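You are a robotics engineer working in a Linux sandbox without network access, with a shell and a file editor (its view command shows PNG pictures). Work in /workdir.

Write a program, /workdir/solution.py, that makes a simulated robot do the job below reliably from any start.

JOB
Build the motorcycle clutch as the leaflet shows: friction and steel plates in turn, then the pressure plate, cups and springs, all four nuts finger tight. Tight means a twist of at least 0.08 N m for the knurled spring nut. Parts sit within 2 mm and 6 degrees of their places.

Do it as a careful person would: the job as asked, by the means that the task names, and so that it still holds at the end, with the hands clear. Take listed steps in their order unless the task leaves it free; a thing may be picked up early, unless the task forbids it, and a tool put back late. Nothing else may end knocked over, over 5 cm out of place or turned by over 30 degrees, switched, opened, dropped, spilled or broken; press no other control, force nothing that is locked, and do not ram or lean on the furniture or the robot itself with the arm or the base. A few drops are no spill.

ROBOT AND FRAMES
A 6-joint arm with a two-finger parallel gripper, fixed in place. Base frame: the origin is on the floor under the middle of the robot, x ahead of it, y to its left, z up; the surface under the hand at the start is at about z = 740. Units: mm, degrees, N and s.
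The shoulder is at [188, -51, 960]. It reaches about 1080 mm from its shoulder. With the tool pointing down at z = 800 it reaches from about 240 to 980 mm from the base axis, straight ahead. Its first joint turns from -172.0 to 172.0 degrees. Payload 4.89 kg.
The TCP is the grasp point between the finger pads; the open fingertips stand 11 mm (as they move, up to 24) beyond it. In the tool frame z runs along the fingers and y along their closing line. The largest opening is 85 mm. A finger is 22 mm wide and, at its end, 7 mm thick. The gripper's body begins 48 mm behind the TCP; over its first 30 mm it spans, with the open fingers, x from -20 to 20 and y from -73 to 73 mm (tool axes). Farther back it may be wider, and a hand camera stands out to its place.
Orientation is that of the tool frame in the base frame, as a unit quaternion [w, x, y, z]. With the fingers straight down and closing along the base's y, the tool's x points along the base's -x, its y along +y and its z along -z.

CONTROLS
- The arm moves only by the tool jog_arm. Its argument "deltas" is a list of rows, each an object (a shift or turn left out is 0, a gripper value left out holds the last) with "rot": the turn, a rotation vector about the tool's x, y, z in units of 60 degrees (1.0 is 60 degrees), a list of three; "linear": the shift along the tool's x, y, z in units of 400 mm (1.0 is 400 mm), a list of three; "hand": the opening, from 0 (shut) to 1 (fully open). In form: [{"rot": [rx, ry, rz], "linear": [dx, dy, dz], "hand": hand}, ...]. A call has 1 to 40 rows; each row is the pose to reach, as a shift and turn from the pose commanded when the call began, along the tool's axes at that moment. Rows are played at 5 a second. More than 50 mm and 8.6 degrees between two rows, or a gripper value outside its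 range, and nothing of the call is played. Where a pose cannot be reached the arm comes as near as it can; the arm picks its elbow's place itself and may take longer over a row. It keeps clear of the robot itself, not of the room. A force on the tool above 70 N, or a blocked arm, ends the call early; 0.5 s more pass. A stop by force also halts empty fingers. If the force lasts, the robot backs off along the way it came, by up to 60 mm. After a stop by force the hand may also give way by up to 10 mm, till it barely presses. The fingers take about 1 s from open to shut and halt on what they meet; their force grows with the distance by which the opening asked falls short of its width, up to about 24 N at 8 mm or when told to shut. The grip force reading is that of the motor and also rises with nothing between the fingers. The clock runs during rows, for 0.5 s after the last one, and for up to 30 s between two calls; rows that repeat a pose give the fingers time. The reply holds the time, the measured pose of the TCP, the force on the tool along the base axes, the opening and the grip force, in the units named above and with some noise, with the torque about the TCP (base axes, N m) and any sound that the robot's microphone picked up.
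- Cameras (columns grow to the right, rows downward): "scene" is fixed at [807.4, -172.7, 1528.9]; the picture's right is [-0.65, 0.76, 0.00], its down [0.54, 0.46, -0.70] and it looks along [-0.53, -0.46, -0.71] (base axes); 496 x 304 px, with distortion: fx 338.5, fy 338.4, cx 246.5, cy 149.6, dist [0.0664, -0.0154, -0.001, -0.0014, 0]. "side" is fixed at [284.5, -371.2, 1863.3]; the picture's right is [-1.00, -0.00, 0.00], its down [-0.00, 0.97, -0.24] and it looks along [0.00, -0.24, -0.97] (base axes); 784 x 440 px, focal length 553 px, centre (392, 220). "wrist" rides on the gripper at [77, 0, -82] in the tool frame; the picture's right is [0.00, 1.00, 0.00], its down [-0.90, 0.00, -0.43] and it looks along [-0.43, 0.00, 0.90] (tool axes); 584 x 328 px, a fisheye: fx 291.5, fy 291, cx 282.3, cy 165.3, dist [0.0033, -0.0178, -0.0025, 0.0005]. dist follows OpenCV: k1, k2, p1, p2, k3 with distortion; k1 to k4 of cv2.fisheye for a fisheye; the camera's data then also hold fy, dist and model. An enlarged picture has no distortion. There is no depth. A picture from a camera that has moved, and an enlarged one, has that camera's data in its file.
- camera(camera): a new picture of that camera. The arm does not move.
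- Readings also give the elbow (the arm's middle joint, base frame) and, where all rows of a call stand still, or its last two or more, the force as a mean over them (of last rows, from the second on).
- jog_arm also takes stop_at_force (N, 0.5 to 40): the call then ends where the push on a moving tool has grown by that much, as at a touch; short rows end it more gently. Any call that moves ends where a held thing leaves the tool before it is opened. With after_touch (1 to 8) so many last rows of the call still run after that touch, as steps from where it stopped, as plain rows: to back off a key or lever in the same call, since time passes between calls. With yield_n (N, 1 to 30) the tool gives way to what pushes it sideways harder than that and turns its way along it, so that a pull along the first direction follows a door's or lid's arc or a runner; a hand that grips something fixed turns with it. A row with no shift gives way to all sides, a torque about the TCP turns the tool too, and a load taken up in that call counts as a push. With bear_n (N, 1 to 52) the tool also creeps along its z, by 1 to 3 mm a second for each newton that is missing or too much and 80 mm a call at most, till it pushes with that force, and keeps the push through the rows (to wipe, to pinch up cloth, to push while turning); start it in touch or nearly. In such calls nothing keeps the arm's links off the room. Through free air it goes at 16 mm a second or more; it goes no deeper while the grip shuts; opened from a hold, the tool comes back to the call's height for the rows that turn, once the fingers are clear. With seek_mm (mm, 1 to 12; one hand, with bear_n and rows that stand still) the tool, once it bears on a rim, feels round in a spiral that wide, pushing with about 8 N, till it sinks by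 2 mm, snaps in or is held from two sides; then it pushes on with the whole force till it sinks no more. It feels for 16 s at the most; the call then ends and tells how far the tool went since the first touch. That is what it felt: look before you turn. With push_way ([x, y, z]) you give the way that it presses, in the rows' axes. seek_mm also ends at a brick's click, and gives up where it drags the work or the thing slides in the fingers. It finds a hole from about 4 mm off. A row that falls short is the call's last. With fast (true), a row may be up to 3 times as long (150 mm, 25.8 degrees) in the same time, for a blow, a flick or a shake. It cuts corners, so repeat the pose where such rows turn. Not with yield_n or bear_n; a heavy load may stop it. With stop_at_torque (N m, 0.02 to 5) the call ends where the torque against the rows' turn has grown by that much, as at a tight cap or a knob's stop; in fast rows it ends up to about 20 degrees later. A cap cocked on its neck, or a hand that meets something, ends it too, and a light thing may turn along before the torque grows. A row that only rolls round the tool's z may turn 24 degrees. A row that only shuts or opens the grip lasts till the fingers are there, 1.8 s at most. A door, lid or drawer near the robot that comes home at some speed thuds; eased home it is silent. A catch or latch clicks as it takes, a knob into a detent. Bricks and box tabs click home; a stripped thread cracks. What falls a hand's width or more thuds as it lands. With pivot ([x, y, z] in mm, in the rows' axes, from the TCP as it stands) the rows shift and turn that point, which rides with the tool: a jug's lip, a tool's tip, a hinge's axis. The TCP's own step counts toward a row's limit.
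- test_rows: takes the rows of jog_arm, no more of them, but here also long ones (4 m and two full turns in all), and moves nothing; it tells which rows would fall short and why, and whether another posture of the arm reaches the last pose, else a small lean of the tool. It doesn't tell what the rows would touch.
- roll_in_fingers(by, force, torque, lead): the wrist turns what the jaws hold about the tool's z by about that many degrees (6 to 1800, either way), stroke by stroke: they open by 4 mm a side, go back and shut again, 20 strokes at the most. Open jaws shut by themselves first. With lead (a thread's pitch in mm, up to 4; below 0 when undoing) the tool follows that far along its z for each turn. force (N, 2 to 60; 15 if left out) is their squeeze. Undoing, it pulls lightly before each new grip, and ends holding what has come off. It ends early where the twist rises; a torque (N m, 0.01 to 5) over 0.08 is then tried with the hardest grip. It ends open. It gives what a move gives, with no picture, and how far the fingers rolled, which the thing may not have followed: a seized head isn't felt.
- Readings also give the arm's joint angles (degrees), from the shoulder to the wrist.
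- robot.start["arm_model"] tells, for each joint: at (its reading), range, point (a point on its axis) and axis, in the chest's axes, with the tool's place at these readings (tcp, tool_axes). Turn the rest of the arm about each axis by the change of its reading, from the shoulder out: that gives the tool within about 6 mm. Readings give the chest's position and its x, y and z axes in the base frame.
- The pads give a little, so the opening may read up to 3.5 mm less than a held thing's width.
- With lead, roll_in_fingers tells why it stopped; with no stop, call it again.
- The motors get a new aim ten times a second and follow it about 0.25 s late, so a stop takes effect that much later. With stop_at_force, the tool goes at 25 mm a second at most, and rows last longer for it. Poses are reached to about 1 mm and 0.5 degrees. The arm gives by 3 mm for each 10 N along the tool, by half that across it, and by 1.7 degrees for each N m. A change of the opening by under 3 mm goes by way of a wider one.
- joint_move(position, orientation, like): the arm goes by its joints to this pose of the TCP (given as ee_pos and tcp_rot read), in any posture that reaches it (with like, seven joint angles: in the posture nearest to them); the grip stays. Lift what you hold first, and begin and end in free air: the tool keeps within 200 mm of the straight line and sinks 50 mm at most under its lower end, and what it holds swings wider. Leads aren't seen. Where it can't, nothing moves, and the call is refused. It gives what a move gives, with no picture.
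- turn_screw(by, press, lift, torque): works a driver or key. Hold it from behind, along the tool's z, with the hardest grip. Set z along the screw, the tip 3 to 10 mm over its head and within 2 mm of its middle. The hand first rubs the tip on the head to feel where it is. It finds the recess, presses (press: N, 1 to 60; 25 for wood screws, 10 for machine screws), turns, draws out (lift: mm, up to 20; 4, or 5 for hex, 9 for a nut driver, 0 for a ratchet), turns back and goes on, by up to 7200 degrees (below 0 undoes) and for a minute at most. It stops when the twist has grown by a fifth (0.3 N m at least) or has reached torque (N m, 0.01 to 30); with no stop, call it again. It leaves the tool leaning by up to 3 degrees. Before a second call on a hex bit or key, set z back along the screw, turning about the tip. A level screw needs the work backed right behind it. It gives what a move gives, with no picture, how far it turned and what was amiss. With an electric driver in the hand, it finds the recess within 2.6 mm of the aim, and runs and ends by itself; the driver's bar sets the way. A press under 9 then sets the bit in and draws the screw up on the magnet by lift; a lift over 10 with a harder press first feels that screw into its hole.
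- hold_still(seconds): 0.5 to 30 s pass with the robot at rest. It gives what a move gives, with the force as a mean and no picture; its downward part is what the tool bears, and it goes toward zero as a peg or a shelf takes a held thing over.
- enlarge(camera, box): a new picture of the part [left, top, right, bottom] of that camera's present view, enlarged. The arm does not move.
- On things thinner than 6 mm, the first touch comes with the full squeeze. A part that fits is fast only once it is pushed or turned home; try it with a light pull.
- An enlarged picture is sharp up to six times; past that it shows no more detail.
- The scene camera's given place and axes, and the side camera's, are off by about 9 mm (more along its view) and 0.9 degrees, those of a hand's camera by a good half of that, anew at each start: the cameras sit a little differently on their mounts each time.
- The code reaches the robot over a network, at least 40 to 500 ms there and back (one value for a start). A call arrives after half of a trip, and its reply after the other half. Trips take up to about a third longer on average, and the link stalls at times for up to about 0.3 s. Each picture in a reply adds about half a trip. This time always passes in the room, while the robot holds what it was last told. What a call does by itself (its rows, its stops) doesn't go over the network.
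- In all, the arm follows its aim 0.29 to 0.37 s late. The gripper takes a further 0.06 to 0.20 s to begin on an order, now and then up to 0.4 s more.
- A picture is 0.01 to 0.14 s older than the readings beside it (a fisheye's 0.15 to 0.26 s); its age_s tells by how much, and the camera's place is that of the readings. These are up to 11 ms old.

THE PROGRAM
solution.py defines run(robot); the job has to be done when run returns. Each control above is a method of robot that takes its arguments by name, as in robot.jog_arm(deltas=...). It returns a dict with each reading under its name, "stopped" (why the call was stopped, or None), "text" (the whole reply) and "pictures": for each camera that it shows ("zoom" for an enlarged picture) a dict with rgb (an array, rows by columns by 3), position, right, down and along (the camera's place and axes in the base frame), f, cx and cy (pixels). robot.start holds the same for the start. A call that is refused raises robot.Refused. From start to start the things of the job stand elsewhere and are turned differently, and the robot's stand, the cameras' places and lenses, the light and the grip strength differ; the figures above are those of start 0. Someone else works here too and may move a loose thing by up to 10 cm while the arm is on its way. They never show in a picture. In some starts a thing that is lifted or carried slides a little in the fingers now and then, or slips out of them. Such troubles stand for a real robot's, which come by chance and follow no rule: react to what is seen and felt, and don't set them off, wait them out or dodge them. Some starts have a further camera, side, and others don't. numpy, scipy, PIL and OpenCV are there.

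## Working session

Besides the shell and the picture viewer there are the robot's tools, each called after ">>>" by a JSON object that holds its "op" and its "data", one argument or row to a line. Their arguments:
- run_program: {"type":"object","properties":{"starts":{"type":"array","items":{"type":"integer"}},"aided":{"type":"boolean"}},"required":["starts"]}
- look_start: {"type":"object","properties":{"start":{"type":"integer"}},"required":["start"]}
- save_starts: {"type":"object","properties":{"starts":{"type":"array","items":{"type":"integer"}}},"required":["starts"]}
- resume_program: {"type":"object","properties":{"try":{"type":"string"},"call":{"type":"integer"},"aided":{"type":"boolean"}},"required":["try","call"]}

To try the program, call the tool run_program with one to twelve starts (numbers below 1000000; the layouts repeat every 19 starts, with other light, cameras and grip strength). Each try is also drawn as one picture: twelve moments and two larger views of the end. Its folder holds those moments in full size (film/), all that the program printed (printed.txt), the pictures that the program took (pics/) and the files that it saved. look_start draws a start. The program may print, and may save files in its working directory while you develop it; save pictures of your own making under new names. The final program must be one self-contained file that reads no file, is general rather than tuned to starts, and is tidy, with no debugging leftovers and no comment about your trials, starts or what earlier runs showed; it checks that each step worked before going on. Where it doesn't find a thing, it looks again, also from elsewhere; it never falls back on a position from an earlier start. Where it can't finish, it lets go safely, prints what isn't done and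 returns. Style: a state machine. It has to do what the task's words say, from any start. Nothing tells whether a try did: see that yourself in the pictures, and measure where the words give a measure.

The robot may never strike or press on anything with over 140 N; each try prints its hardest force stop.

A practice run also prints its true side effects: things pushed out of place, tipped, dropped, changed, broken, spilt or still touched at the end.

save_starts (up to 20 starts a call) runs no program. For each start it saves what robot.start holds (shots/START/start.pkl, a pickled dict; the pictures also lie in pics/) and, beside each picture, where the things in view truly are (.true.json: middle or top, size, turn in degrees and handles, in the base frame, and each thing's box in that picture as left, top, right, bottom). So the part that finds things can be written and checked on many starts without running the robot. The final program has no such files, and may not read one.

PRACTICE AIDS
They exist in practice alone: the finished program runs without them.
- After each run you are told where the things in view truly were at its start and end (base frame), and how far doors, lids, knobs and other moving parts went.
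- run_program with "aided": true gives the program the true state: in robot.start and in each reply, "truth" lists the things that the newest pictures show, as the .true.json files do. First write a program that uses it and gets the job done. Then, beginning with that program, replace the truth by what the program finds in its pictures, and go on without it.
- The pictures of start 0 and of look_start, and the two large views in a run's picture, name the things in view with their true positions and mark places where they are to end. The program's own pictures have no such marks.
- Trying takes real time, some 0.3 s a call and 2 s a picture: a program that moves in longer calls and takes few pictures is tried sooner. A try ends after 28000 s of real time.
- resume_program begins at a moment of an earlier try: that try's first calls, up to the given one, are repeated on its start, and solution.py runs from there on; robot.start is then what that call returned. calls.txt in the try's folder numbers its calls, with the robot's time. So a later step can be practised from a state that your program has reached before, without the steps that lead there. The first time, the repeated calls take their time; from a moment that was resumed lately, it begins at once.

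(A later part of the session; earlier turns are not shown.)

```bash
cd /workdir; cat src/55_finding.py src/60_bench.py
```

```text
# ---------------------------------------------------------------- finding parts

class Part:
    """A part's kind and pose, with the view that it was last seen in."""

    def __init__(self, kind, frame, view=None, score=0.0):
        self.kind, self.frame, self.view, self.score = kind, frame, view, score
        self.failures = 0

    @property
    def middle(self):
        return apply(self.frame, [0, 0, self.kind.height / 2])

    @property
    def shell(self):
        return apply(self.frame, self.kind.shell)

    def underside(self):
        """The height of its lowest point."""
        return self.shell[:, 2].min() - self.kind.shell[:, 2].min()


class Outline:
    """A model whose edges are the same from everywhere."""

    def __init__(self, *edges):
        self.outline = np.vstack(edges)

    def edges(self, eye):
        return self.outline


RING = Outline(arc(63.0, 0.0, count=36), arc(50.6, 0.0, count=30))
DISC = Outline(arc(62.6, 0.0, count=48))
RAIL_Z, MAT_Z = 12.8, 3.5


def candidates(view, model, stance, reach, blur, floor):
    """(support, pose) wherever the model's edges show, within `reach` on the level of `stance`."""
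    step = 1.5 * blur / view.pixels_per_mm(stance[:3, 3])
    ticks = np.arange(-reach, reach, step)
    x, y = np.meshgrid(ticks, ticks)
    offsets = np.stack([x, y, 0 * x], -1)
    worth = view.sees(offsets + stance[:3, 3])
    if isinstance(model, Round):
        size = int(2 * model.radius * view.pixels_per_mm(stance[:3, 3])) | 1
        busy = cv2.blur(np.linalg.norm(view.edge_field(0.5), axis=2), (size, size))
        worth &= sample(busy, view.project(offsets + apply(stance, [0, 0, model.height / 2]))) > 0.12
    tiles = np.floor(x / 70) * 100 + np.floor(y / 70)
    score = np.zeros(x.shape, np.float32)
    for tile in np.unique(tiles[worth]):
        chosen = worth & (tiles == tile)
        middle = offsets[chosen].mean(0)
        score[chosen] = sweep(view, model, shifted(stance, middle), offsets[chosen] - middle, blur)
    return [(support, shifted(stance, offsets[row, column]))
            for support, row, column in peaks(score, floor, 10 / step)]


def best_turn(view, model, frame, angles):
    turned = [frame @ pose(rotation=rot_z(angle)) for angle in angles]
    return max(turned, key=lambda trial: sweep(view, model, trial, np.zeros((1, 3)), 1.5)[0])


def locate_basket(view, guess):
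    """The basket's pose near a rough guess, or None. Its square foot tells the studs' quarter."""
    foot = around([line((BASE_HALF, side * 45, BASE_Z), (BASE_HALF, side * 72, BASE_Z), 16) for side in (-1, 1)], 4)
    seen = []
    for yaw in range(0, 90, 3):
        stance = pose(guess[:3, 3], rot_z(yaw))
        seen += candidates(view, Outline(facing_edges(view, BASKET, stance), foot), stance, 90, 2.0, 0.1)
    if seen:
        basket, agreement = fit_pose([view], BASKET, max(seen, key=lambda entry: entry[0])[1], [4, 4, 8, 0.8, 0.8, 2])
        return basket if agreement > 0.55 else None


def confirm(view, kind, frame, sigma):
    """The part, if its fitted edges and its colour bear it out."""
    if kind.colour(view, frame) < 0.25:
        return None
    frame, agreement = fit_pose([view], kind, frame, sigma)
    colour = kind.colour(view, frame)
    support = sweep(view, kind, frame, np.zeros((1, 3)))[0]
    score = support * agreement * colour
    return Part(kind, frame, view, score) if agreement > 0.45 and colour > 0.4 and score > 0.15 else None


def same_place(a, b):
    return isinstance(a.kind, Round) == isinstance(b.kind, Round) and span(a.middle, b.middle) < 13


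def distinct(parts):
    """The best of the parts that claim the same place."""
    kept = []
    for part in sorted(filter(None, parts), key=lambda part: -part.score):
        if not any(same_place(part, other) for other in kept):
            kept.append(part)
    return kept


def is_wood(redness, yellowness, light):
    return (redness + yellowness > 0.2) & (redness < 0.25)


def is_mat(redness, yellowness, light):
    return (redness < -0.04) & (abs(yellowness) < 0.1)


def find_plates(view, spot, reach, allowed, heights=(5.0, 15.0)):
    """Friction, steel and pressure plates that lie about level within `reach` of a spot on the bench."""
    found = []
    for model, kinds, lift, floor in ((RING, (FRICTION, STEEL), 0.0, 0.13), (DISC, (PRESSURE,), 4.0, 0.13)):
        seen = sorted((entry for height in heights
                       for entry in candidates(view, model, pose(spot + (height + lift) * UP), reach, 2.0, floor)),
                      key=lambda entry: -entry[0])
        for (_, frame), kind in itertools.product(seen[:24], kinds):
            frame = shifted(frame, -kind.outline[0, 2] * UP)
            if (allowed(frame[:3, 3]) and kind.colour(view, frame) > 0.3
                    and not any(part and span(part.middle, frame[:3, 3]) < 16 for part in found)):
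                frame = best_turn(view, kind, frame, np.arange(0, kind.period, 2.5))
                found.append(confirm(view, kind, frame, [2.5, 2.5, 6, 4, 4, 1.5]))
    return distinct(found)


def find_small(view, spot, reach, allowed, kinds=(CUP, SPRING, NUT)):
    """Cups, springs and nuts that stand upright within `reach` of a spot."""
    found = []
    for kind in kinds:
        for _, frame in candidates(view, kind, pose(spot), reach, 1.2, 0.22):
            if allowed(frame[:3, 3]):
                if is_mat(*view.hues(apply(frame, arc(kind.radius + 5, 0)[:, :3]))).mean() > 0.5:
                    way = view.origin - frame[:3, 3]
                    frame = shifted(frame, way * MAT_Z / way[2])
                found.append(confirm(view, kind, frame, [1, 1, 0.4, 0.3, 0.3, 0.1]))
    return distinct(found)


def lying(kind):
    """The pose of a small part that lies along x with its middle over the origin."""
    foot = kind.flanks[0][0] if kind is CUP else kind.radius
    rotation = turn([0, 90 - np.degrees((kind.radius - foot) / kind.height), 0])
    return pose([-kind.height / 2, 0, foot], rotation)


def find_fallen(view, spot, reach, allowed, kind):
    """Parts of one kind in the stances that a fall leaves them in; where either end will do, the top faces the robot."""
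    if isinstance(kind, Round):
        stances = [pose(rotation=rot_z(bearing(spot) + 90 + yaw)) @ lying(kind)
                   for yaw in range(0, 180 if kind.flips else 360, 15)]
        stances += [] if kind.flips else [pose(kind.height * UP, turn([180, 0, 0]))]
        model, blur, floor, sigma = kind, 1.2, 0.2, [1.5, 1.5, 2, 3, 3, 6]
    else:
        tilts = [np.zeros(3)] + [tilt * heading(yaw) for tilt, count in ((17, 8), (32, 12))
                                 for yaw in np.arange(count) * 360 / count]
        stances = [pose(height * UP, turn(tilt)) for tilt in tilts for height in (12, 28, 44, 58, 72)
                   if height > 55 * np.sin(np.radians(np.linalg.norm(tilt)))]
        model, blur, floor, sigma = DISC if kind is PRESSURE else RING, 2.5, 0.13, [3, 3, 7, 7, 7, 2]
    seen = [entry for stance in stances for entry in candidates(view, model, shifted(stance, spot), reach, blur, floor)]
    found = []
    for _, frame in sorted(seen, key=lambda entry: -entry[0])[:150]:
        if len(found) < 25 and allowed(frame[:3, 3]) and kind.colour(view, frame) > 0.3:
            if not isinstance(kind, Round):
                frame = search_pose(view, model, frame, sigma) @ pose(-kind.outline[0, 2] * UP)
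                frame = best_turn(view, kind, frame, np.arange(0, kind.period, 2.5))
            found.append(confirm(view, kind, frame, sigma))
    return distinct(found)


def find_caught(view, kind, seat, rim):
    """A plate that hangs in the basket between its seat and the rim, or a nut that stands on its stud."""
    if kind is NUT:
        return confirm(view, kind, shifted(seat, -2 * UP), kind.seat_sigma)
    if not isinstance(kind, Plate):
        return None
    starts = [shifted(seat, (rim - seat[2, 3]) * UP)]
    for share, yaw in itertools.product((0.2, 0.45), range(0, 360, 45)):
        rise = share * (rim - seat[2, 3])
        starts.append(nudged(seat, np.r_[rise * UP, np.degrees(rise / 60) * heading(yaw)]))
    found = distinct(confirm(view, kind, start, [1, 1, 3, 3, 3, 2]) for start in starts)
    return found[0] if found else None


def colour_votes(views, middle, half, step, test):
    """A chart of how many more views show a colour there than do not; and the chart's grid."""
    charts = [Chart(view, middle, half, step) for view in views]
    return sum(chart.seen * np.where(test(*hues(chart.rgb)), 1.0, -1.0) for chart in charts), charts[0]


def ridges(views, grid, half_width):
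    """Per column of a grid of points on a mat: how clearly it runs along a light ridge."""
    total = count = 0
    for view in views:
        pixels = view.project(grid)
        rgb = sample(view.rgb, pixels)
        light, seen = np.log(rgb.mean(2) + 10), is_mat(*hues(rgb)) * sample(view.free, pixels, cv2.BORDER_CONSTANT)
        ridge = light - np.maximum(np.roll(light, half_width, 1), np.roll(light, -half_width, 1))
        total, count = total + (np.clip(ridge, -0.05, 0.05) * seen).sum(0), count + seen.sum(0)
    return cv2.GaussianBlur((total / (count + 20))[None].astype(np.float32), (0, 0), half_width / 4)


def find_rails(views, bench):
    """Points on top of the rails that run from end to end of the mats."""
    votes, chart = colour_votes(views, bench @ pose(MAT_Z * UP), 600, 2.0, is_mat)
    mats = cv2.morphologyEx((votes > 0).astype(np.uint8), cv2.MORPH_OPEN, np.ones((3, 3)))
    mats = cv2.morphologyEx(mats, cv2.MORPH_CLOSE, np.ones((13, 13)))
    points = [np.zeros((0, 3))]
    for left, top, width, height, area in cv2.connectedComponentsWithStats(mats)[2][1:]:
        if area * chart.step ** 2 < 25000:
            continue
        xs, ys = chart.x[0, left:left + width], chart.y[top:top + height, 0]
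        x, y = np.meshgrid(np.arange(xs[0] + 12, xs[-1] - 12, 0.5) - xs.mean(), ys[2:-2] - ys.mean())
        grids = [apply(bench @ pose([xs.mean(), ys.mean(), RAIL_Z], rot_z(yaw)), np.stack([x, y, 0 * x], -1))
                 for yaw in np.arange(-5, 5.1, 0.5)]
        grid, ridge = max(((grid, ridges(views, grid, 8)) for grid in grids), key=lambda entry: entry[1].max())
        points += [grid[:, np.clip(column + side, 0, x.shape[1] - 1)]
                   for _, _, column in peaks(ridge, 0.01, 50) for side in (-6, 0, 6)]
    return np.vstack(points)


def find_leaflet(views, bench):
    """The middle of the leaflet's foot, with y pointing away from it, and its half width."""
    middle, half, step = bench @ pose([0, -170, 0]), 480, 3.0
    votes, chart = colour_votes(views, middle, half, step, is_wood)
    wood = np.sign(votes).astype(np.float32)
    x, y = chart.grid(180)
    best = (0.7, None)
    for yaw in np.arange(-24, 24.1, 1.5):
        c, s, _ = heading(yaw)
        along, ahead = x * c + y * s, y * c - x * s
        bands = [(abs(along) < 150) & (ahead * side > 0) & (ahead * side < 24) for side in (1, -1)]
        score = correlate(wood, bands[0] / bands[0].sum() - bands[1] / bands[1].sum())
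        score *= (abs(chart.x) < 250) & (abs(chart.y) < 90)
        at = np.unravel_index(score.argmax(), score.shape)
        if score[at] > best[0]:
            best = (score[at], pose([chart.x[at], chart.y[at], 0], rot_z(yaw)))
    if best[1] is None:
        return None
    ticks = np.arange(-330, 331, step)
    band = apply(best[1], np.stack(np.broadcast_arrays(ticks, -np.arange(6, 30, step)[:, None], 0), -1))
    bare = ticks[sample(wood, band[..., :2] / step + chart.count).mean(0) > 0.7]
    left, right = bare[bare < -100].max(initial=-330), bare[bare > 100].min(initial=330)
    return middle @ best[1] @ pose([(left + right) / 2, 0, 0]), (right - left) / 2


# ---------------------------------------------------------------- the bench and what is in the way

LEAFLET_SLOPE, LEAFLET_HEIGHT = 62.0, 280.0


def basket_shell():
    ticks = np.linspace(-BASE_HALF, BASE_HALF, 51)
    base = np.array([(x, y, BASE_Z) for x in ticks for y in ticks if np.hypot(x, y) > GEAR_R - 2])
    bolts = copies(ring_points(0, 7, BASE_Z + 6) + [88, 0, 0], 4, 45)
    studs = copies(tube_points(3.0, WALL_Z, STUD_Z) + [STUD_CIRCLE, 0, 0], 4, 45)
    return np.vstack([base, bolts, studs, tube_points(GEAR_R, 15, GEAR_Z, 4.0), ring_points(72, GEAR_R, GEAR_Z, 3.0),
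                      tube_points(WALL_OUT, 34, WALL_Z, 5.0), ring_points(WALL_IN, WALL_OUT, WALL_Z),
                      ring_points(HUB_IN, SPLINE_R, HUB_Z, 3.3)])


class Bench:
    """What is known of the bench. Its frame is the basket's, with y toward the robot."""

    def __init__(self, basket):
        self.shell = basket_shell()
        self.corners = box_corners(hand_boxes(MAX_OPENING, 0))
        self.loose, self.seated, self.gone, self.vacated = [], [], [], []
        self.rails = np.zeros((0, 3))
        self.place_basket(basket)

    def place_basket(self, basket):
        facing = bearing(basket[:3, 3]) + 90
        self.frame = pose(basket[:3, 3], rot_z(facing + wrap(yaw_of(basket) - facing, 90)))
        self.z = self.frame[2, 3]
        self.leaflet, self.leaflet_half = self.frame @ pose([0, -120, 0]), 420.0

    def at(self, x, y, z=0.0):
        return apply(self.frame, [x, y, z])

    def leaflet_gap(self, points):
        x, y, z = np.moveaxis(apply(inverse(self.leaflet), points), -1, 0)
        c, s, _ = heading(LEAFLET_SLOPE)
        return np.max([y * s + z * c, abs(x) - self.leaflet_half, z - LEAFLET_HEIGHT], 0)

    def open_at(self, point):
        """Whether a loose part can stand at this point of the bench."""
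        return span(point, self.frame[:3, 3]) > GEAR_R and self.leaflet_gap([point[0], point[1], self.z]) > 0

    def on_lid(self, point):
        """Whether a point lies over the pressure plate, away from its knob and the parts already seated."""
        return span(point, self.frame[:3, 3]) < WALL_IN and all(span(point, part.middle) > 6 for part in self.seated)

    def off_seat(self, point):
        """Whether a plate with its middle here is out of the pack."""
        return span(point, self.frame[:3, 3]) > 4 and self.leaflet_gap(point) > 0

    def room(self, frames, load=()):
        """Per tool pose, how far the hand and its load stay above all that may stand on the bench."""
        points = np.vstack([self.corners, np.reshape(load, (-1, 3))])
        points = np.einsum('nij,kj->nki', frames[:, :3, :3], points) + frames[:, None, :3, 3]
        distance = np.linalg.norm(points[..., :2] - self.frame[:2, 3], axis=-1)
        highest = max([part.middle[2] + part.kind.radius * np.sin(np.radians(tilt_of(part.frame)))
                       for part in self.loose], default=0.0)
        ceiling = np.maximum(self.z + np.clip(160 - 0.6 * distance, 50, 96), highest + 22)
        return np.minimum(points[..., 2] - ceiling, self.leaflet_gap(points) - 12).min(1)

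    def raised(self, frame, load=()):
        """The tool pose, lifted till it is free to travel."""
        lifted = np.array([shifted(frame, rise * UP) for rise in range(0, 160, 3)])
        room = self.room(lifted, load)
        return lifted[np.argmax(np.minimum(room, 0.5))]

    def obstacles(self, near, without=None):
        parts = [part for part in self.loose + self.seated if part is not without]
        points = np.vstack([apply(self.frame, self.shell), self.rails] + [part.shell for part in parts])
        distance = np.linalg.norm(points[:, :2] - near[:2], axis=1)
        return points[distance < 130 + np.maximum(0, points[:, 2] - near[2])]

    def gap(self, frame, boxes, points):
        """The least distance between the hand and these points or the leaflet."""
        local = apply(inverse(frame), points)
        local[:, 1] = abs(local[:, 1])
        least = self.leaflet_gap(apply(frame, box_corners(boxes))).min() - 4
        for low, high in boxes:
            beyond = np.maximum(low - local, local - high)
            close = beyond[beyond.max(1) < 8]
            if len(close):
                least = min(least, np.where(close.max(1) > 0, np.linalg.norm(np.maximum(close, 0), axis=1),
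                                            close.max(1)).min())
        return min(least, 8.0)

    def hides(self, eye, points):
        """The share of the points that the basket hides from the eye."""
        local = apply(inverse(self.frame), points[:, None] + (eye - points)[:, None] * np.linspace(0.01, 0.4, 30)[:, None])
        r, z = np.hypot(local[..., 0], local[..., 1]), local[..., 2]
        return float((((r < WALL_OUT) & (z < WALL_Z)) | ((r < GEAR_R) & (z < GEAR_Z))).any(1).mean())

    def note(self, view, found, spot, reach):
        """Takes in what a view shows, and forgets what it shows to be gone."""
        for part in list(self.loose):
            again = next((new for new in found if same_place(new, part)), None)
            if again is not None:
                if self.clarity(again) > 0.7 * self.clarity(part) or again.kind is not part.kind and again.score > part.score:
                    part.kind, part.frame, part.view, part.score = again.kind, again.frame, view, again.score
                found.remove(again)
            elif (span(part.middle, spot) < reach and view.sees(part.shell[::25]).all()
                  and self.hides(view.origin, part.shell[::25]) < 0.2 and not self.covering(part)
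                  and sweep(view, part.kind, part.frame, np.zeros((1, 3)), 2.0)[0] < 0.1):
                self.loose.remove(part)
                self.gone.append(part)
        knobs = [part for part in self.loose + found if part.kind is PRESSURE]
        self.loose = [part for part in self.loose + found if not isinstance(part.kind, Round)
                      or all(span(part.middle, knob.middle) > 16 for knob in knobs)]

    @staticmethod
    def clarity(part):
        return part.score * part.view.pixels_per_mm(part.middle) if part.view else 0.0

    def covering(self, part):
        """The loose parts that lie on this one."""
        if isinstance(part.kind, Round):
            return []
        own = part.shell
        return [other for other in self.loose if other is not part
                and span(other.middle, part.middle) < other.kind.radius + part.kind.radius
                and self.lies_on(other, own)]

    @staticmethod
    def lies_on(other, points):
        theirs = other.shell
        distance, nearest = cKDTree(points[:, :2]).query(theirs[:, :2], distance_upper_bound=2.0)
        over = np.isfinite(distance)
        return over.sum() > 2 and np.median(theirs[over, 2] - points[nearest[over], 2]) > 0.5


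# ---------------------------------------------------------------- grips

LEANS = (0, 10, -10, 20, -20, 28, -28, 35, -35, 42, -42, 48, -48)


def pinch(lean, sink, width, aside=0.0):
    """The tool's pose in a contact frame, with the fingers' lowest corner `sink` below the contact."""
    rotation, sign, angle = tool_down(0, lean), 1 if lean >= 0 else -1, np.radians(abs(lean))
    low = -sink * np.tan(angle)
    high = min(sink / max(np.tan(angle), 1e-6), 2 * FINGER_HALF / np.cos(angle) + low)
    corner = [sign * (low + high) / 2 + aside, 0, -sink]
    return pose(corner - rotation @ [-sign * FINGER_HALF, 0, tip_length(width)], rotation)


class Grip:
    """A way to hold a part: the tool's pose in the part's frame and the opening to come with.

    Only a square grip serves for putting the part in. A low one is taken with the fingertips on
    the bench, and one that `lays` can only put the part down on its side.
    """

    def __init__(self, tool, width, square=False, low=False, lays=False):
        self.tool, self.width, self.opening = tool, width, width
        self.square, self.low, self.lays = square, low, lays


def turning_grips(kind, inverted):
    """Slanted grips that give a fallen part a quarter turn, and plain ones that move it as it lies."""
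    contacts, width, aside = kind.contacts(), kind.width, -6.0
    if inverted:
        contacts = [pose(4 * UP, contact[:3, :3] @ turn([180, 0, 0])) for contact in contacts]
        width, aside = 2 * kind.flanks[0][0], 6.0
    for side, contact in itertools.product((1, -1), contacts):
        for lean in (45, 40, 50):
            held = pose(rotation=tool_down(0, side * lean)) @ pose([side * aside, 0, 4.0 - tip_length(width)])
            yield 3 * abs(lean - 45), Grip(contact @ held, width, lays=inverted)
        for lean, back in itertools.product(() if inverted else (90, 70, 110), (5.0, 0.0)):
            held = pose(-back * UP, tool_down(0, side * lean)) @ pose([0, 0, 3.5 - tip_length(width)])
            yield 120 + abs(lean - 90) - back, Grip(contact @ held, width, lays=True)


def grips_on(part):
    """All grips on the part, each with a cost."""
    kind, tilt = part.kind, tilt_of(part.frame)
    if isinstance(kind, Round) and tilt > 30:
        yield from turning_grips(kind, tilt > 135)
    asides = (0, 4, -4, 7, -7) if isinstance(kind, Round) else (0,)
    for lean, (rank, sink), aside in itertools.product(LEANS, enumerate(kind.sinks), asides):
        square, low = not lean and not aside, isinstance(kind, Plate) and sink < kind.height / 2
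        if tilt > 60 or lean and (aside or low):
            continue
        cost = 12 * rank + 150 * low + (0 if square else 70 + abs(lean) + 3 * abs(aside))
        held = pinch(lean, sink + kind.lean_sink * min(1, abs(lean) / 28), kind.width, aside)
        for contact in kind.contacts():
            yield cost, Grip(contact @ held, kind.width, square, low)


def hand_gap(bench, frame, boxes, points):
    """The hand's least gap to the points, at this pose and on its way down to it."""
    return min(bench.gap(shifted(frame, rise * UP), boxes, points) for rise in (0, 12, 30))


def plan_grip(bench, part, tool, serves):
    """The cheapest grip that the arm reaches, that touches nothing else and that `serves`."""
    options = list(grips_on(part))
    frames = np.array([part.frame @ grip.tool for _, grip in options])
    reach = np.minimum(reach_margin(frames), reach_margin([shifted(frame, 45 * UP) for frame in frames]))
    costs = (np.array([cost for cost, _ in options]) + 2 * np.maximum(0, 6 - reach)
             + 0.5 * travel_cost(arm_coordinates(frames), arm_coordinates(tool)))
    costs[(reach < -1) | (frames[:, 2, 2] > -0.55)] = np.inf
    floor = bench.z + (MAT_Z if part.underside() > bench.z + 2 else 0)
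    best = (np.inf, None)
    for k in np.argsort(costs):
        grip, frame = options[k][1], frames[k]
        if costs[k] >= best[0]:
            break
        points = bench.obstacles(apply(frame, [0, 0, 24]), part)
        for slack in (6.0, 4.0, 2.5):
            boxes = hand_boxes(grip.width + 2 * slack, grip.width)
            if apply(frame, box_corners(boxes))[:, 2].min() < floor + (-2.0 if grip.low else 0.3):
                break
            gap = hand_gap(bench, shifted(frame, 1.5 * grip.low * UP), boxes, points)
            cost = costs[k] + 1.5 * (6 - slack) ** 2 + 2 * max(0, 5 - gap) ** 2
            if gap > 0.8 and cost < best[0] and serves(grip):
                grip.opening = grip.width + 2 * slack
                best = (cost, grip)
            if gap > 5:
                break
    return best[1]
```

```bash
cd /workdir; cat src/65_places.py src/70_arm.py
```

```text
# ---------------------------------------------------------------- where parts go

STEPS = [FRICTION, STEEL] * 3 + [FRICTION, PRESSURE] + [CUP] * 4 + [SPRING] * 4 + [NUT] * 4
STUDS = copies(np.array([[STUD_CIRCLE, 0.0, 0.0]]), 4, 45)
PACK_Z = FLOOR_Z + sum(kind.height for kind in STEPS[:7])
LID_Z = PACK_Z + PRESSURE.disc
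SEAT_Z = {PRESSURE: PACK_Z, CUP: LID_Z - 18.4, SPRING: LID_Z - 16.7, NUT: STUD_Z - 1.0}
LEDGE_Z = {FRICTION: WALL_Z, STEEL: WALL_Z, PRESSURE: LID_Z - 1.0, CUP: LID_Z, SPRING: LID_Z + 1.7, NUT: 0.0}
ENTRY_Z = {PRESSURE: WALL_Z + 3, CUP: STUD_Z + 2, SPRING: STUD_Z + 2, NUT: STUD_Z + 3}
RELEASE_SLACK, NUT_TRAVEL = 4.0, 5.3


def turns_of(kind, frame):
    return [frame @ pose(rotation=rot_z(angle)) for angle in np.arange(0, 360, kind.period)]


def seats_for(bench, kind):
    """The places in the clutch that are open to the next part of this kind."""
    if isinstance(kind, Plate):
        return [bench.frame @ pose([0, 0, FLOOR_Z + sum(part.kind.height for part in bench.seated)])]
    if kind is PRESSURE:
        return [bench.frame @ pose(SEAT_Z[kind] * UP)]
    seats = [bench.frame @ pose(stud + SEAT_Z[kind] * UP) for stud in STUDS]
    if kind is CUP:
        holes = apply(bench.seated[STEPS.index(PRESSURE)].frame, STUDS)
        seats = [shifted(seat, (min(holes, key=lambda hole: span(hole, seat[:3, 3])) - seat[:3, 3]) * [0.6, 0.6, 0])
                 for seat in seats]
    if kind is SPRING:
        cups = [part.middle for part in bench.seated if part.kind is CUP]
        seats = [shifted(seat, (min(cups, key=lambda cup: span(cup, seat[:3, 3])) - seat[:3, 3]) * [0.8, 0.8, 0])
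                 for seat in seats]
    return [seat for seat in seats
            if not any(part.kind is kind and span(part.middle, seat[:3, 3]) < 10 for part in bench.seated)]


def spare_places(bench, part, lays):
    """Free places on the bench from which the part can be taken with a better grip."""
    places = bench.vacated
    if isinstance(part.kind, Round):
        stances = [pose(rotation=rot_z(yaw)) @ lying(part.kind) for yaw in (45, 90, 135)] if lays else [np.eye(4)]
        places = [bench.frame @ pose([x, y, 0]) @ stance
                  for y in (130, 160, 190, 220) for x in (0, -30, 30, -60, 60) for stance in stances]
    others = [other for other in bench.loose if other is not part]
    gaps = [min([span(place[:3, 3], other.middle) - other.kind.radius for other in others], default=np.inf)
            - part.kind.radius for place in places]
    return [place for place, gap in zip(places, gaps) if gap > max(12, min(30, max(gaps) - 5))]


def plan_release(bench, kind, held, width, places, tool, ledge):
    """The place and the tool's pose for letting go of a part that sits at `held` in the tool frame.

    The fingertips stay above the ledge, and the part slides the rest of the way.
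    """
    if not places:
        return None
    options = np.array([turned for place in places for turned in turns_of(kind, place)])
    frames = options @ inverse(held)
    boxes = hand_boxes(width + 2 * RELEASE_SLACK, width)
    lowest = (frames[:, 2, :3] @ box_corners(boxes).T).min(1) + frames[:, 2, 3]
    drops = np.maximum(0, ledge + 1.2 - lowest)
    frames[:, 2, 3] += drops
    reach = np.minimum(reach_margin(frames), reach_margin([shifted(frame, 60 * UP) for frame in frames]))
    costs = travel_cost(arm_coordinates(frames), arm_coordinates(tool)) + 0.5 * np.maximum(0, 30 - reach) + 3 * drops
    costs[(reach < 0) | (frames[:, 2, 2] > -0.55)] = np.inf
    best = (np.inf, None)
    for k in np.argsort(costs):
        if costs[k] >= best[0]:
            break
        points = bench.obstacles(options[k][:3, 3])
        gap = hand_gap(bench, frames[k], boxes, points[points[:, 2] > ledge + 0.5])
        cost = costs[k] + 2 * max(0, 5 - gap) ** 2
        if gap > 1.0 and cost < best[0]:
            best = (cost, (options[k], frames[k]))
    return best[1]


# ---------------------------------------------------------------- the arm

ROW_MM, ROW_DEGREES, ROWS_PER_CALL = 42.0, 8.0, 40
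STIFFNESS = 3.3


def steps_between(a, b, row_mm=ROW_MM):
    """How many rows the way from a to b takes."""
    return max(np.linalg.norm(b[:3, 3] - a[:3, 3]) / row_mm,
               np.linalg.norm(turn_vector(a[:3, :3].T @ b[:3, :3])) / ROW_DEGREES)


def straight(a, b, row_mm=ROW_MM):
    count = max(1, int(np.ceil(steps_between(a, b, row_mm))))
    return [between(a, b, k / count) for k in range(1, count + 1)]


def travel_cost(a, b):
    """Roughly the rows needed between poses given as arm coordinates."""
    return np.linalg.norm((a - b) / [3.0, ROW_MM, ROW_MM, ROW_DEGREES, ROW_DEGREES, ROW_DEGREES], axis=-1)


def through(stations):
    """Poses, one for each row, on straight lines through the given arm coordinates."""
    legs = [np.linspace(a, b, 2 + int(4 * travel_cost(a, b)))[1:] for a, b in zip(stations, stations[1:])]
    frames = frames_from(np.vstack([stations[0]] + legs))
    shift = np.linalg.norm(np.diff(frames[:, :3, 3], axis=0), axis=1)
    cosine = (np.einsum('nij,nij->n', frames[:-1, :3, :3], frames[1:, :3, :3]) - 1) / 2
    turned = np.degrees(np.arccos(np.clip(cosine, -1, 1)))
    rows = np.r_[0, np.cumsum(np.maximum(shift / ROW_MM, turned / ROW_DEGREES))]
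    ends = np.cumsum([0] + [len(leg) for leg in legs])
    marks = np.concatenate([np.linspace(rows[a], rows[b], 1 + int(np.ceil(rows[b] - rows[a] - 1e-3)))[1:]
                            for a, b in zip(ends, ends[1:])])
    coordinates = np.vstack([stations[0]] + legs)
    return frames_from(np.stack([np.interp(np.r_[0, marks], rows, column) for column in coordinates.T], 1))


def plan_route(start, goal, room):
    """Rows from start to goal within the arm's reach; `room` tells each pose's room to spare."""
    a, b = arm_coordinates([start, goal])
    random = np.random.default_rng(0)
    plans = [np.array([a, b])]
    for out, pitch, rise, first, last in [(0, 0, rise, 0, 1) for rise in (0, 30, 70, 120, 190)] + list(
            random.uniform([-100, -35, 0, -0.4, 0.6], [280, 10, 190, 0.4, 1.4], (600, 5))):
        stations = a + (b - a) * np.clip([0, first, random.uniform(first, last), last, 1], 0, 1)[:, None]
        stations[2] += [0, out, 0, pitch, 0, 0]
        stations[1:4, 2] = np.maximum(stations[1:4, 2], min(a[2], b[2]) + rise)
        plans.append(stations)
    least_reach = min(0.0, reach_margin([start, goal]).min() - 1.5)
    least_room = min(0.0, room(np.array([start, goal])).min() - 1.5)
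    for stations in sorted(plans, key=lambda plan: travel_cost(plan[1:], plan[:-1]).sum()):
        frames = through(stations)
        if reach_margin(frames).min() >= least_reach and room(frames).min() >= least_room:
            return list(frames[1:]) or [goal]
    return None


class Arm:
    """The robot's controls in terms of poses in the base frame."""

    def __init__(self, robot):
        self.robot = robot
        self._read(robot.start)
        self.aim, self.opening = self.tool, min(self.width, MAX_OPENING)
        self.lens = robot.start['pictures']['wrist']
        self.mounts = [inverse(self.tool) @ camera_frame(self.lens)]
        self.mount_error, self.tint = np.eye(4), np.ones(3)

    def _read(self, reply):
        w, x, y, z = reply['tcp_rot']
        self.tool = pose(reply['ee_pos'], Rotation.from_quat([x, y, z, w]).as_matrix())
        self.width = reply['grip_width']
        self.force = np.array(reply['contact_force'], float)
        self.reply = reply

    @property
    def mount(self):
        """The hand camera's given pose in the tool frame."""
        mounts = np.array(self.mounts)
        return pose(np.median(mounts[:, :3, 3], 0), Rotation.from_matrix(mounts[:, :3, :3]).mean().as_matrix())

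    def _call(self, control, **arguments):
        try:
            self._read(control(**arguments))
        except self.robot.Refused as refusal:
            self._read(self.robot.hold_still(seconds=0.5))
            self.aim = self.tool
            raise Trouble(f'the robot refused a move: {refusal}')

    def play(self, frames, opening=None, **options):
        """Plays the poses as rows; False if something ended them early."""
        self.opening = self.opening if opening is None else float(np.clip(opening, 0, MAX_OPENING))
        frames = list(frames)
        while frames:
            rows, back = [], inverse(self.aim)
            for frame in frames[:ROWS_PER_CALL]:
                step = back @ frame
                rotation = turn_vector(step[:3, :3])
                if np.linalg.norm(rotation) > 165:
                    break
                rows.append({'linear': (step[:3, 3] / 400).tolist(), 'rot': (rotation / 60).tolist(),
                             'hand': self.opening / MAX_OPENING})
            self._call(self.robot.jog_arm, deltas=rows, **options)
            self.aim, frames = frames[len(rows) - 1], frames[len(rows):]
            if self.reply['stopped'] or 'out of reach' in self.reply['text']:
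                self.aim = self.tool
                return False
        return True

    def move(self, goal, opening=None, rest=0, row_mm=ROW_MM, **options):
        return self.play(straight(self.aim, goal, row_mm) + [goal] * rest, opening, **options)

    def settle(self, goal, tolerance, least=0, point=(0.0, 0.0, 0.0)):
        """Brings a point that rides with the tool close to where the goal has it.

        The arm stops a little differently each time, so it comes again and again,
        `least` times or more, and aims off by its mean error.
        """
        point, errors = pose(point), []
        for attempt in range(30):
            errors.append(step_between(self.aim @ point, self.tool @ point))
            miss = step_between(goal @ point, self.tool @ point)
            size = max(np.hypot(*miss[:2]) / tolerance, abs(miss[2]) / 0.8, np.linalg.norm(miss[3:]) / 0.3)
            if attempt >= least and size < 1 + attempt / 25:
                return
            aim = nudged(goal @ point, -np.mean(errors, 0)) @ inverse(point)
            if not self.play([shifted(aim, 2 * UP), aim, aim]):
                raise Trouble('the arm cannot settle')

    def sink(self, depth, slack, row_mm=1.5):
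        """Goes straight down; where something holds the tool up, it feels for a way past.

        True if it came within `slack` of that depth.
        """
        line, end = self.aim, self.tool[2, 3] - depth
        for attempt in range(7):
            goal = shifted(line, (attempt > 0) * 0.6 * heading(137.0 * attempt) - depth * UP)
            top = shifted(goal, (self.aim[2, 3] + (attempt > 0) - goal[2, 3]) * UP)
            self.play([top] + straight(top, goal, row_mm) + [goal], stop_at_force=5)
            if self.tool[2, 3] < end + slack:
                return True
        return False

    def ease(self):
        """Rises till the tool no longer presses down."""
        for _ in range(3):
            if self.force[2] < 2:
                return
            self.move(shifted(self.aim, self.force[2] / STIFFNESS * UP), rest=2)

    def set_fingers(self, opening):
        self.play([self.aim] * 3, opening)

    def rub(self, radius, force):
        """Rubs round in small circles, pressing down lightly."""
        self.play([self.aim] * 8 + [shifted(self.aim, radius * min(1, k / 12) * heading(45 * k)) for k in range(30)],
                  bear_n=force)
        self.aim = self.tool

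    def roll(self, by, force, torque, lead):
        self._call(self.robot.roll_in_fingers, by=by, force=force, torque=torque, lead=lead)
        self.aim, self.opening = self.tool, self.width

    def picture(self, point, radius):
        """An enlarged hand-camera view of the ball of that radius round a point."""
        local = apply(inverse(self.tool @ self.mount @ self.mount_error), point)
        height, width = self.lens['rgb'].shape[:2]
        half = np.clip(self.lens['f'] * np.arctan2(radius, np.linalg.norm(local)), 30, height / 2)
        middle = np.clip(lens_project(self.lens, local), half, [width - half, height - half])
        aside = np.sqrt(max(self.lens['f'] ** 2 - (abs(middle[1] - self.lens['cy']) + half) ** 2, half ** 2)) - half
        middle[0] = np.clip(middle[0], self.lens['cx'] - aside, self.lens['cx'] + aside)
        box = [int(round(value)) for value in (*(middle - half), *(middle + half))]
        picture = self.robot.enlarge(camera='wrist', box=box)['pictures']['zoom']
        self.mounts = self.mounts[-14:] + [inverse(self.tool) @ camera_frame(picture)]
        return View(picture, self.mount_error, camera_frame(picture) @ inverse(self.mount),
                    self.width, self.tint)

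    def viewpoints(self, point, distance, rotations, above=11.0, aside=0.0):
        """Tool poses with these axes from which the hand camera sees the point so many degrees off its axis."""
        seen_at = apply(self.mount @ self.mount_error, distance * turn([above, aside, 0])[:, 2])
        return np.array([pose(point - rotation @ seen_at, rotation) for rotation in rotations])
```

```bash
cd /workdir; cat src/80_job.py
```

```text
# ---------------------------------------------------------------- the job

LOOKS = np.array([tool_down(yaw, lean) @ turn([roll, 0, 0]) for yaw in range(0, 360, 20)
                  for lean in (-10, 2, 14, 26, 38) for roll in (-30, -15, 0, 15, 30)])
CALIBRATION_LOOKS = (  # the tool's yaw, lean and roll; the basket's distance and its angles off the camera's axis
    (0, 10, 0, 260, 11, 24), (0, 10, 0, 260, 11, -24), (-30, -22, 0, 230, 11, 0), (-80, 5, 15, 250, 11, 0),
    (-90, 0, 0, 190, 0, 18), (-90, 0, 0, 190, 0, -18), (0, 0, 0, 190, 0, -18), (0, 0, 0, 190, 0, 18),
    (0, 25, -22, 230, 11, 0), (40, 10, 22, 230, 11, 0), (90, 0, 0, 190, 0, 18), (90, 0, 0, 190, 0, -18))
SURVEY_SPOTS = ((0, -30), (300, -40), (320, 170), (0, 190), (-300, 170), (-300, -40))
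SEARCH_SPOTS = ((0, 0), (0, 120), (0, -115), (110, 0), (-110, 0), (0, 250), (200, 260), (-200, 260), (200, -120), (-200, -120),
                (400, 260), (-400, 260), (420, -110), (-420, -110), (200, 80), (-200, 80), (420, 80), (-420, 80))
TIGHT, NUT_PITCH, RUB_RADIUS = 0.15, 1.0, 54.0
MOST_TROUBLES, MOST_FIXES = 25, 4


class Job:
    """The state machine: each state does one thing and returns the next state."""

    def __init__(self, robot):
        self.robot, self.arm = robot, Arm(robot)
        self.bench = self.part = self.grip = self.held = self.place = self.release = self.dropped = None
        self.troubles = self.searches = self.fixes = self.count_before_drop = 0
        self.tight = False

    def run(self):
        state = self.find_basket
        while state:
            try:
                state = state()
            except Trouble as trouble:
                print(f'{state.__name__}: {trouble}')
                self.troubles += 1
                state = self.recover if self.troubles <= MOST_TROUBLES else None

    # ---- moving and looking

    def load(self):
        return () if self.held is None else apply(self.held, self.part.kind.shell[::7])

    def holding(self):
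        return self.held is not None and self.arm.width > self.grip.width - 5

    def play(self, frames, opening=None):
        if not self.arm.play(frames, opening):
            raise Trouble(self.arm.reply['stopped'] or 'a pose is out of reach')
        if self.held is not None and not self.holding():
            raise Trouble(f'the {self.part.kind.name} slipped out')

    def go(self, goal, opening=None):
        """Travels to the goal, high enough to pass over everything."""
        arm, bench, load = self.arm, self.bench, self.load()
        start, end = bench.raised(arm.aim, load), bench.raised(goal, load)
        route = plan_route(start, end, lambda frames: bench.room(frames, load))
        if route is None:
            raise Trouble('no route')
        if start[2, 3] > arm.aim[2, 3] + 1:
            self.play(straight(arm.aim, start, 20))
        if end[2, 3] > goal[2, 3] + 1:
            route += straight(end, goal, 20)
        self.play(route + [goal] * 2, opening)

    def look_from(self, frames, costs, point, radius):
        """A view of the point from the cheapest of these tool poses that is within reach."""
        costs = costs + travel_cost(arm_coordinates(frames), arm_coordinates(self.arm.aim))
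        costs[(reach_margin(frames) < 3) | (self.bench.room(frames) < 0)] = np.inf
        if not np.isfinite(costs.min()):
            return None
        self.go(frames[np.argmin(costs)], MAX_OPENING)
        return self.arm.picture(point, radius)

    def look(self, point, distance, radius=np.inf, attempt=0, facing=None):
        """A view of the point from about straight above; later attempts look from other sides."""
        arm = self.arm
        eyes = (arm.viewpoints(point, distance, LOOKS) @ arm.mount)[:, :3, 3]
        wanted = UP + (0.3 * heading(137.0 * attempt) if attempt else 0)
        cosine = (eyes - point) @ wanted / distance / np.linalg.norm(wanted)
        costs = np.degrees(np.arccos(np.clip(cosine, -1, 1))) ** 2 / (8 if attempt else 40)
        if facing is not None:
            costs += abs(wrap(np.degrees(np.arctan2(-LOOKS[:, 1, 0], -LOOKS[:, 0, 0])) - facing)) / 3
        if 75 < span(point, self.bench.at(0, 0)) < 130:
            around_it = point + ring_points(8, 8, 0, 8)
            costs += [30 * self.bench.hides(eye, around_it) for eye in eyes]
        for farther in (1.0, 1.2, 1.5):
            view = self.look_from(arm.viewpoints(point, distance * farther, LOOKS), costs, point, radius)
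            if view is not None:
                return view
        raise Trouble('no place to look from')

    def take_in(self, view, point, reach, fallen=None):
        """Notes the loose parts that the view shows within reach of the point; `fallen` is sought in any stance."""
        bench = self.bench
        spot = np.array([point[0], point[1], bench.z])
        found = find_plates(view, spot, reach, bench.open_at) + find_small(view, spot, reach, bench.open_at)
        found += [confirm(view, part.kind, part.frame, part.kind.sigma) for part in bench.loose
                  if span(part.middle, spot) < reach and (tilt_of(part.frame) > 5 or part.middle[2] > bench.z + 30)]
        if isinstance(fallen, Round):
            found += find_fallen(view, spot, reach, bench.open_at, fallen)
            if span(spot, bench.at(0, 0)) < reach:
                lid = bench.at(0, 0, LID_Z)
                found += find_small(view, lid, WALL_OUT, bench.on_lid, [fallen])
                found += find_fallen(view, lid, WALL_OUT, bench.on_lid, fallen)
        elif fallen:
            found += find_fallen(view, spot, reach, bench.off_seat, fallen)
        bench.note(view, distinct(found), spot, reach - 10)

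    # ---- states

    def find_basket(self):
        arm = self.arm
        scene = View(self.robot.camera(camera='scene')['pictures']['scene'])
        for _, guess in spot_basket(scene, SHOULDER, 1100, 5.0)[:3]:
            self.bench = Bench(guess)
            view = self.look(guess[:3, 3] + 40 * UP, 360, attempt=self.troubles,
                             facing=bearing(guess[:3, 3]) - 15)
            basket = locate_basket(view, guess)
            if basket is not None:
                self.bench.place_basket(basket)
                return self.calibrate
        self.bench = None
        raise Trouble('the basket is not in sight')

    def calibrate(self):
        """Views the basket from many sides, to learn its pose and how the hand camera sits on its mount."""
        arm, bench = self.arm, self.bench
        basket, views, fits, misfit = bench.frame, [], [], np.inf
        for yaw, lean, roll, distance, above, aside in CALIBRATION_LOOKS:
            middle, scales = apply(basket, 45 * UP), list(itertools.product((1, 0.7), (1, 0.6, 0.2)))
            rotations = [tool_down(bearing(middle) - 15 + yaw * a, lean * b) @ turn([roll * b, 0, 0]) for a, b in scales]
            view = self.look_from(arm.viewpoints(middle, distance, rotations, above, aside),
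                                  np.array([50 * (1 - a) + 75 * (1 - b) for a, b in scales]), middle, 90)
            if view is not None:
                fit, agreement = fit_pose([view], BASKET, basket, [5, 5, 6, 0.8, 0.8, 1.5])
                if agreement > 0.6:
                    views.append(view)
                    fits.append(fit)
                    arm.mount_error, basket, misfit = solve_mount(views, fits, BASKET)
        if len(views) < 8 or misfit > 0.7:
            self.bench, arm.mount_error = None, np.eye(4)
            raise Trouble('the views of the basket disagree')
        print('   calibrated', len(views), misfit, desc(basket))
        arm.tint = tint_of(views, fits)
        bench.place_basket(basket)
        return self.survey

    def survey(self):
        bench = self.bench
        views = [self.look(bench.at(x, y), 400, facing=yaw_of(bench.frame) - 90) for x, y in SURVEY_SPOTS]
        bench.leaflet, bench.leaflet_half = find_leaflet(views, bench.frame) or (bench.leaflet, bench.leaflet_half)
        bench.rails = find_rails(views, bench.frame)
        for view, (x, y) in zip(views, SURVEY_SPOTS):
            self.take_in(view, bench.at(x, y), 240)
        return self.choose

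    def search(self):
        """Looks for a missing part: where it was last, in the clutch, then all over the bench."""
        bench, kind = self.bench, self.missing()
        leads = [part.middle for part in bench.gone if part.kind is kind][-1:]
        spots = [bench.at(x, y) for x, y in SEARCH_SPOTS]
        if leads:
            spots = [np.r_[leads[0][:2], bench.z]] + sorted(spots, key=lambda spot: span(spot, leads[0]))
        attempt, index = divmod(self.searches, len(spots))
        if attempt > 1:
            print(f'a {kind.name} is nowhere to be found')
            return self.retreat
        self.searches += 1
        view = self.look(spots[index] + 20 * UP, 260, attempt=attempt)
        if kind is STEPS[len(bench.seated)] and span(spots[index], bench.at(0, 0)) < 90:
            for seat in seats_for(bench, kind):
                frame = self.seen_in(view, kind, seat)
                if frame is not None and kind is not NUT:
                    bench.seated.append(Part(kind, frame))
        self.take_in(view, spots[index], 150, kind)
        return self.choose

    def missing(self):
        """The kind of part that has to be found before the work can go on."""
        bench = self.bench
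        known = [part.kind for part in bench.loose + bench.seated]
        if self.dropped and known.count(self.dropped) < self.count_before_drop:
            return self.dropped
        kind = STEPS[len(bench.seated)]
        return None if any(part.kind is kind for part in bench.loose) else kind

    def choose(self):
        """Picks the part for the next step, or one that is in its way."""
        bench = self.bench
        if len(bench.seated) == len(STEPS):
            return self.retreat
        if self.missing():
            return self.search
        self.searches, self.dropped = 0, None
        options = ([part for part in bench.loose if span(part.middle, bench.at(0, 0)) < WALL_OUT + part.kind.radius
                    and part.middle[2] > bench.z + GEAR_Z]
                   or [part for part in bench.loose if part.kind is STEPS[len(bench.seated)]])
        self.part = min(options, key=lambda part: span(part.middle, bench.at(0, 60)) + 150 * part.failures
                        + 150 * len(bench.covering(part)))
        for _ in range(3):
            self.part = next(iter(bench.covering(self.part)), self.part)
        return self.inspect

    def inspect(self):
        """Looks closely at the part and its neighbours, and plans the grip."""
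        bench, part = self.bench, self.part
        view = self.look(part.middle, 230, attempt=part.failures)
        self.take_in(view, part.middle, 130)
        if part not in bench.loose or bench.covering(part):
            return self.choose
        part.failures += 1
        if part.kind is PRESSURE:
            part.frame = best_turn(view, KNOB, part.frame, (0, 90))
        self.grip = plan_grip(bench, part, self.arm.aim, lambda grip: self.plan_place(inverse(grip.tool), grip))
        if self.grip is None:
            raise Trouble(f'no grip fits the {part.kind.name}')
        return self.pick

    def goes_in(self, grip):
        return grip.square and self.part.kind is STEPS[len(self.bench.seated)]

    def plan_place(self, held, grip, place=None):
        """Where the part goes with this grip, and the tool's pose for letting go of it."""
        bench, kind = self.bench, self.part.kind
        if self.goes_in(grip):
            places, ledge = seats_for(bench, kind), bench.z + LEDGE_Z[kind]
        else:
            places, ledge = spare_places(bench, self.part, grip.lays), bench.z + (0 if isinstance(kind, Round) else MAT_Z)
        tool = self.part.frame @ grip.tool if self.held is None else self.arm.aim
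        return plan_release(bench, kind, held, grip.width, places if place is None else [place], tool, ledge)

    def aim(self, place=None):
        plan = self.plan_place(self.held, self.grip, place)
        if plan is None:
            raise Trouble('no room to let go')
        self.place, self.release = plan

    def pick(self):
        arm, bench, part, grip = self.arm, self.bench, self.part, self.grip
        kind = part.kind
        self.go(shifted(part.frame @ grip.tool, 36 * UP), grip.opening)
        view = arm.picture(part.middle, kind.radius + 14)
        frame, agreement = fit_pose([part.view or view, view], kind, part.frame, kind.sigma)
        if agreement < 0.45 or span(frame[:3, 3], part.frame[:3, 3]) > 3.5:
            raise Trouble(f'the {kind.name} is not where it was')
        part.frame = frame
        near = shifted(frame @ grip.tool, 14 * UP)
        self.play(straight(arm.aim, near, 12) + [near])
        arm.settle(near, 1.0, 0 if grip.opening > grip.width + 10 else 3)
        extra = 3.0 if grip.low else 0.0
        if not arm.sink(arm.tool[2, 3] - near[2, 3] + 14 + extra, 2.0 + extra, 2.0):
            raise Trouble(f'the fingers met something on the way to the {kind.name}')
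        arm.ease()
        arm.set_fingers(0)
        if not -4.0 < arm.width - grip.width < 1.5:
            raise Trouble(f'the fingers hold {arm.width} mm, not a {kind.name}')
        self.held = inverse(arm.tool) @ part.frame
        self.held[1, 3] = inverse(grip.tool)[1, 3]
        bench.loose.remove(part)
        if grip.square and isinstance(kind, Plate) and tilt_of(frame) < 2.5 and abs(frame[2, 3] - bench.z - RAIL_Z) < 2:
            bench.vacated.append(frame)
        part.failures = 0
        return self.carry

    def see_held(self):
        """Measures how the part sits in the fingers; returns how far it has moved in them."""
        arm, kind, before = self.arm, self.part.kind, self.held
        view = arm.picture(apply(arm.tool @ before, [0, 0, kind.height / 2]), kind.radius + 14).from_tool()
        fits = [fit_pose([view], kind, before, np.multiply([0.7, 0.5, 0.7, 1, 1.5, 1], 1))]
        if fits[0][1] < 0.8:
            fits += [fit_pose([view], kind, before, np.multiply([1.5, 1, 1.5, 3, 4, 2], scale)) for scale in (1, 2.5)]
        self.held, agreement = max(fits, key=lambda fit: fit[1] + 0.1 * (fit is fits[0]))
        if agreement < 0.45:
            self.held = before
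            raise Trouble(f'the {kind.name} does not show in the fingers')
        return np.abs(apply(self.held, kind.shell) - apply(before, kind.shell)).max()

    def carry(self):
        self.play(straight(self.arm.aim, shifted(self.arm.aim, 15 * UP), 5))
        self.aim()
        self.go(self.bench.raised(self.release, self.load()))
        self.see_held()
        return self.insert if self.goes_in(self.grip) else self.set_aside

    def line_up(self, entry, tolerance, least):
        """Brings the part over its place, its underside no lower than `entry`, and sees that it has not slid."""
        for _ in range(4):
            self.aim(self.place)
            above = shifted(self.release, max(0.0, entry - (self.release @ self.held)[2, 3]) * UP)
            self.play(straight(self.arm.aim, above, 10) + [above])
            self.arm.settle(above, tolerance, least, self.held[:3, 3])
            if self.see_held() < 0.6:
                return

    def lower(self, beyond, slack):
        """Takes the part down to where it is let go, or by `beyond` more."""
        down = self.arm.sink(self.arm.tool[2, 3] - self.release[2, 3] + beyond, slack + beyond)
        print('   lowered', down, self.arm.tool[:3, 3] - self.release[:3, 3], self.arm.force)
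        if not self.holding():
            raise Trouble(f'the {self.part.kind.name} slipped out')
        return down

    def let_go(self):
        self.arm.ease()
        self.arm.set_fingers(self.grip.width + 2 * RELEASE_SLACK)
        self.held = None

    def set_aside(self):
        part = self.part
        self.line_up(self.place[2, 3] + 7, 1.5, 0)
        self.lower(0.5, 5.0)
        self.let_go()
        part.frame, part.view, part.failures = self.place, None, 0
        self.bench.loose.append(part)
        return self.choose

    def insert(self):
        kind = self.part.kind
        if isinstance(kind, Plate):
            self.line_up(0.0, 0.2, 0)
        else:
            self.line_up(self.bench.z + ENTRY_Z[kind], 1.0, 4)
            if not self.lower(2.0 * (kind is NUT), 2.5):
                raise Trouble(f'the {kind.name} does not go down to its place')
        self.fixes = 0
        if kind is NUT:
            return self.tighten
        if kind is PRESSURE:
            above = shifted(self.release, 1.5 * UP)
            self.play([above] * 2)
            self.arm.settle(above, 0.25)
        print('   release', step_between(self.release @ self.held, self.arm.tool @ self.held))
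        self.let_go()
        return self.check

    def tighten(self):
        """Runs the nut down till the twist rises."""
        self.held = None
        for _ in range(5):
            self.arm.roll(1800, 15, TIGHT, NUT_PITCH)
            print({k: v for k, v in self.arm.reply.items() if k not in ('text', 'pictures', 'truth') and k[:5] not in 'joint chest elbow tcp_r'})
            if self.arm.reply['stopped']:
                break
        self.tight = 'torque asked for' in (self.arm.reply['stopped'] or '')
        return self.check

    def seen_in(self, view, kind, seat):
        """The pose of such a part if the view shows it well down in that seat, else None."""
        model = SPRING_TOP if kind is SPRING else kind
        seat = shifted(seat, -NUT_TRAVEL * (kind is NUT) * UP)
        frame, agreement = fit_pose([view], model, seat, kind.seat_sigma)
        offset = inverse(seat) @ frame
        print('   sits', kind.name, desc(offset), 'a%.2f c%.2f' % (agreement, model.colour(view, frame)))
        if (agreement > 0.45 and model.colour(view, frame) > 0.3 and np.hypot(*offset[:2, 3]) < 2
                and abs(offset[2, 3]) < kind.seat_slack and tilt_of(offset) < 2.5):
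            return frame

    def check(self):
        """Looks whether the part sits in its place, or is caught above it."""
        bench, part, kind = self.bench, self.part, self.part.kind
        for attempt in range(2 * self.fixes, 2 * self.fixes + 2):
            view = self.look(bench.at(0, 0, WALL_Z), 170, 80 if kind.radius > 20 else 55, attempt)
            frame = self.seen_in(view, kind, self.place)
            if frame is not None and (kind is not NUT or self.tight):
                part.frame = frame
                bench.seated.append(part)
                return self.choose
        self.fixes += 1
        caught = find_caught(view, kind, self.place, bench.z + WALL_Z) if self.fixes <= MOST_FIXES else None
        if caught is not None:
            print('   caught', desc(inverse(bench.frame) @ caught.frame), caught.score)
            part.frame = caught.frame
            return self.grip_nut_again if kind is NUT else self.rub_home
        self.note_drop(self.place)
        raise Trouble(f'the {kind.name} does not sit in its place')

    def rub_home(self):
        """Rubs a plate that is caught on the hub or the wall, at its high side, so that it drops."""
        frame, kind = self.part.frame, self.part.kind
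        high = bearing(-frame[:3, 2]) + (0, 25, -25)[self.fixes % 3]
        spot = self.bench.at(0, 0) + RUB_RADIUS * heading(high)
        spot[2] = max(self.part.shell[:, 2].max(), self.bench.z + HUB_Z) + tip_length(0) + 3
        tools = np.array([pose(spot, tool_down(high + side)) for side in (90, -90)])
        self.go(tools[np.argmax(reach_margin(tools))], 0)
        self.arm.settle(tools[np.argmax(reach_margin(tools))], 0.6)
        self.arm.rub(2.0, 4)
        return self.check

    def grip_nut_again(self):
        """Takes hold of a nut that stands on its stud and is not yet tight."""
        tool = shifted(self.release, (self.part.frame[2, 3] - self.place[2, 3]) * UP)
        self.go(shifted(tool, 14 * UP), self.grip.width + 2 * RELEASE_SLACK)
        self.arm.settle(shifted(tool, 14 * UP), 1.0, 3)
        return self.tighten if self.arm.sink(14, 2.0) else self.check

    def note_drop(self, frame):
        bench, part = self.bench, self.part
        part.frame, self.held, self.dropped = frame, None, part.kind
        self.count_before_drop = 1 + sum(other.kind is part.kind for other in bench.loose + bench.seated)
        bench.gone.append(part)

    def recover(self):
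        arm = self.arm
        if self.bench is None:
            return self.find_basket
        if self.holding():
            self.part.failures += 1
            self.grip.square = self.grip.square and self.part.failures < 3
            return self.carry
        if self.held is not None:
            self.note_drop(arm.tool @ self.held)
        elif arm.opening < 1:
            arm.set_fingers(self.grip.opening)
        return self.choose

    def retreat(self):
        self.look(self.bench.at(0, 0, 60), 330)
        return None


def run(robot):
    Job(robot).run()
```

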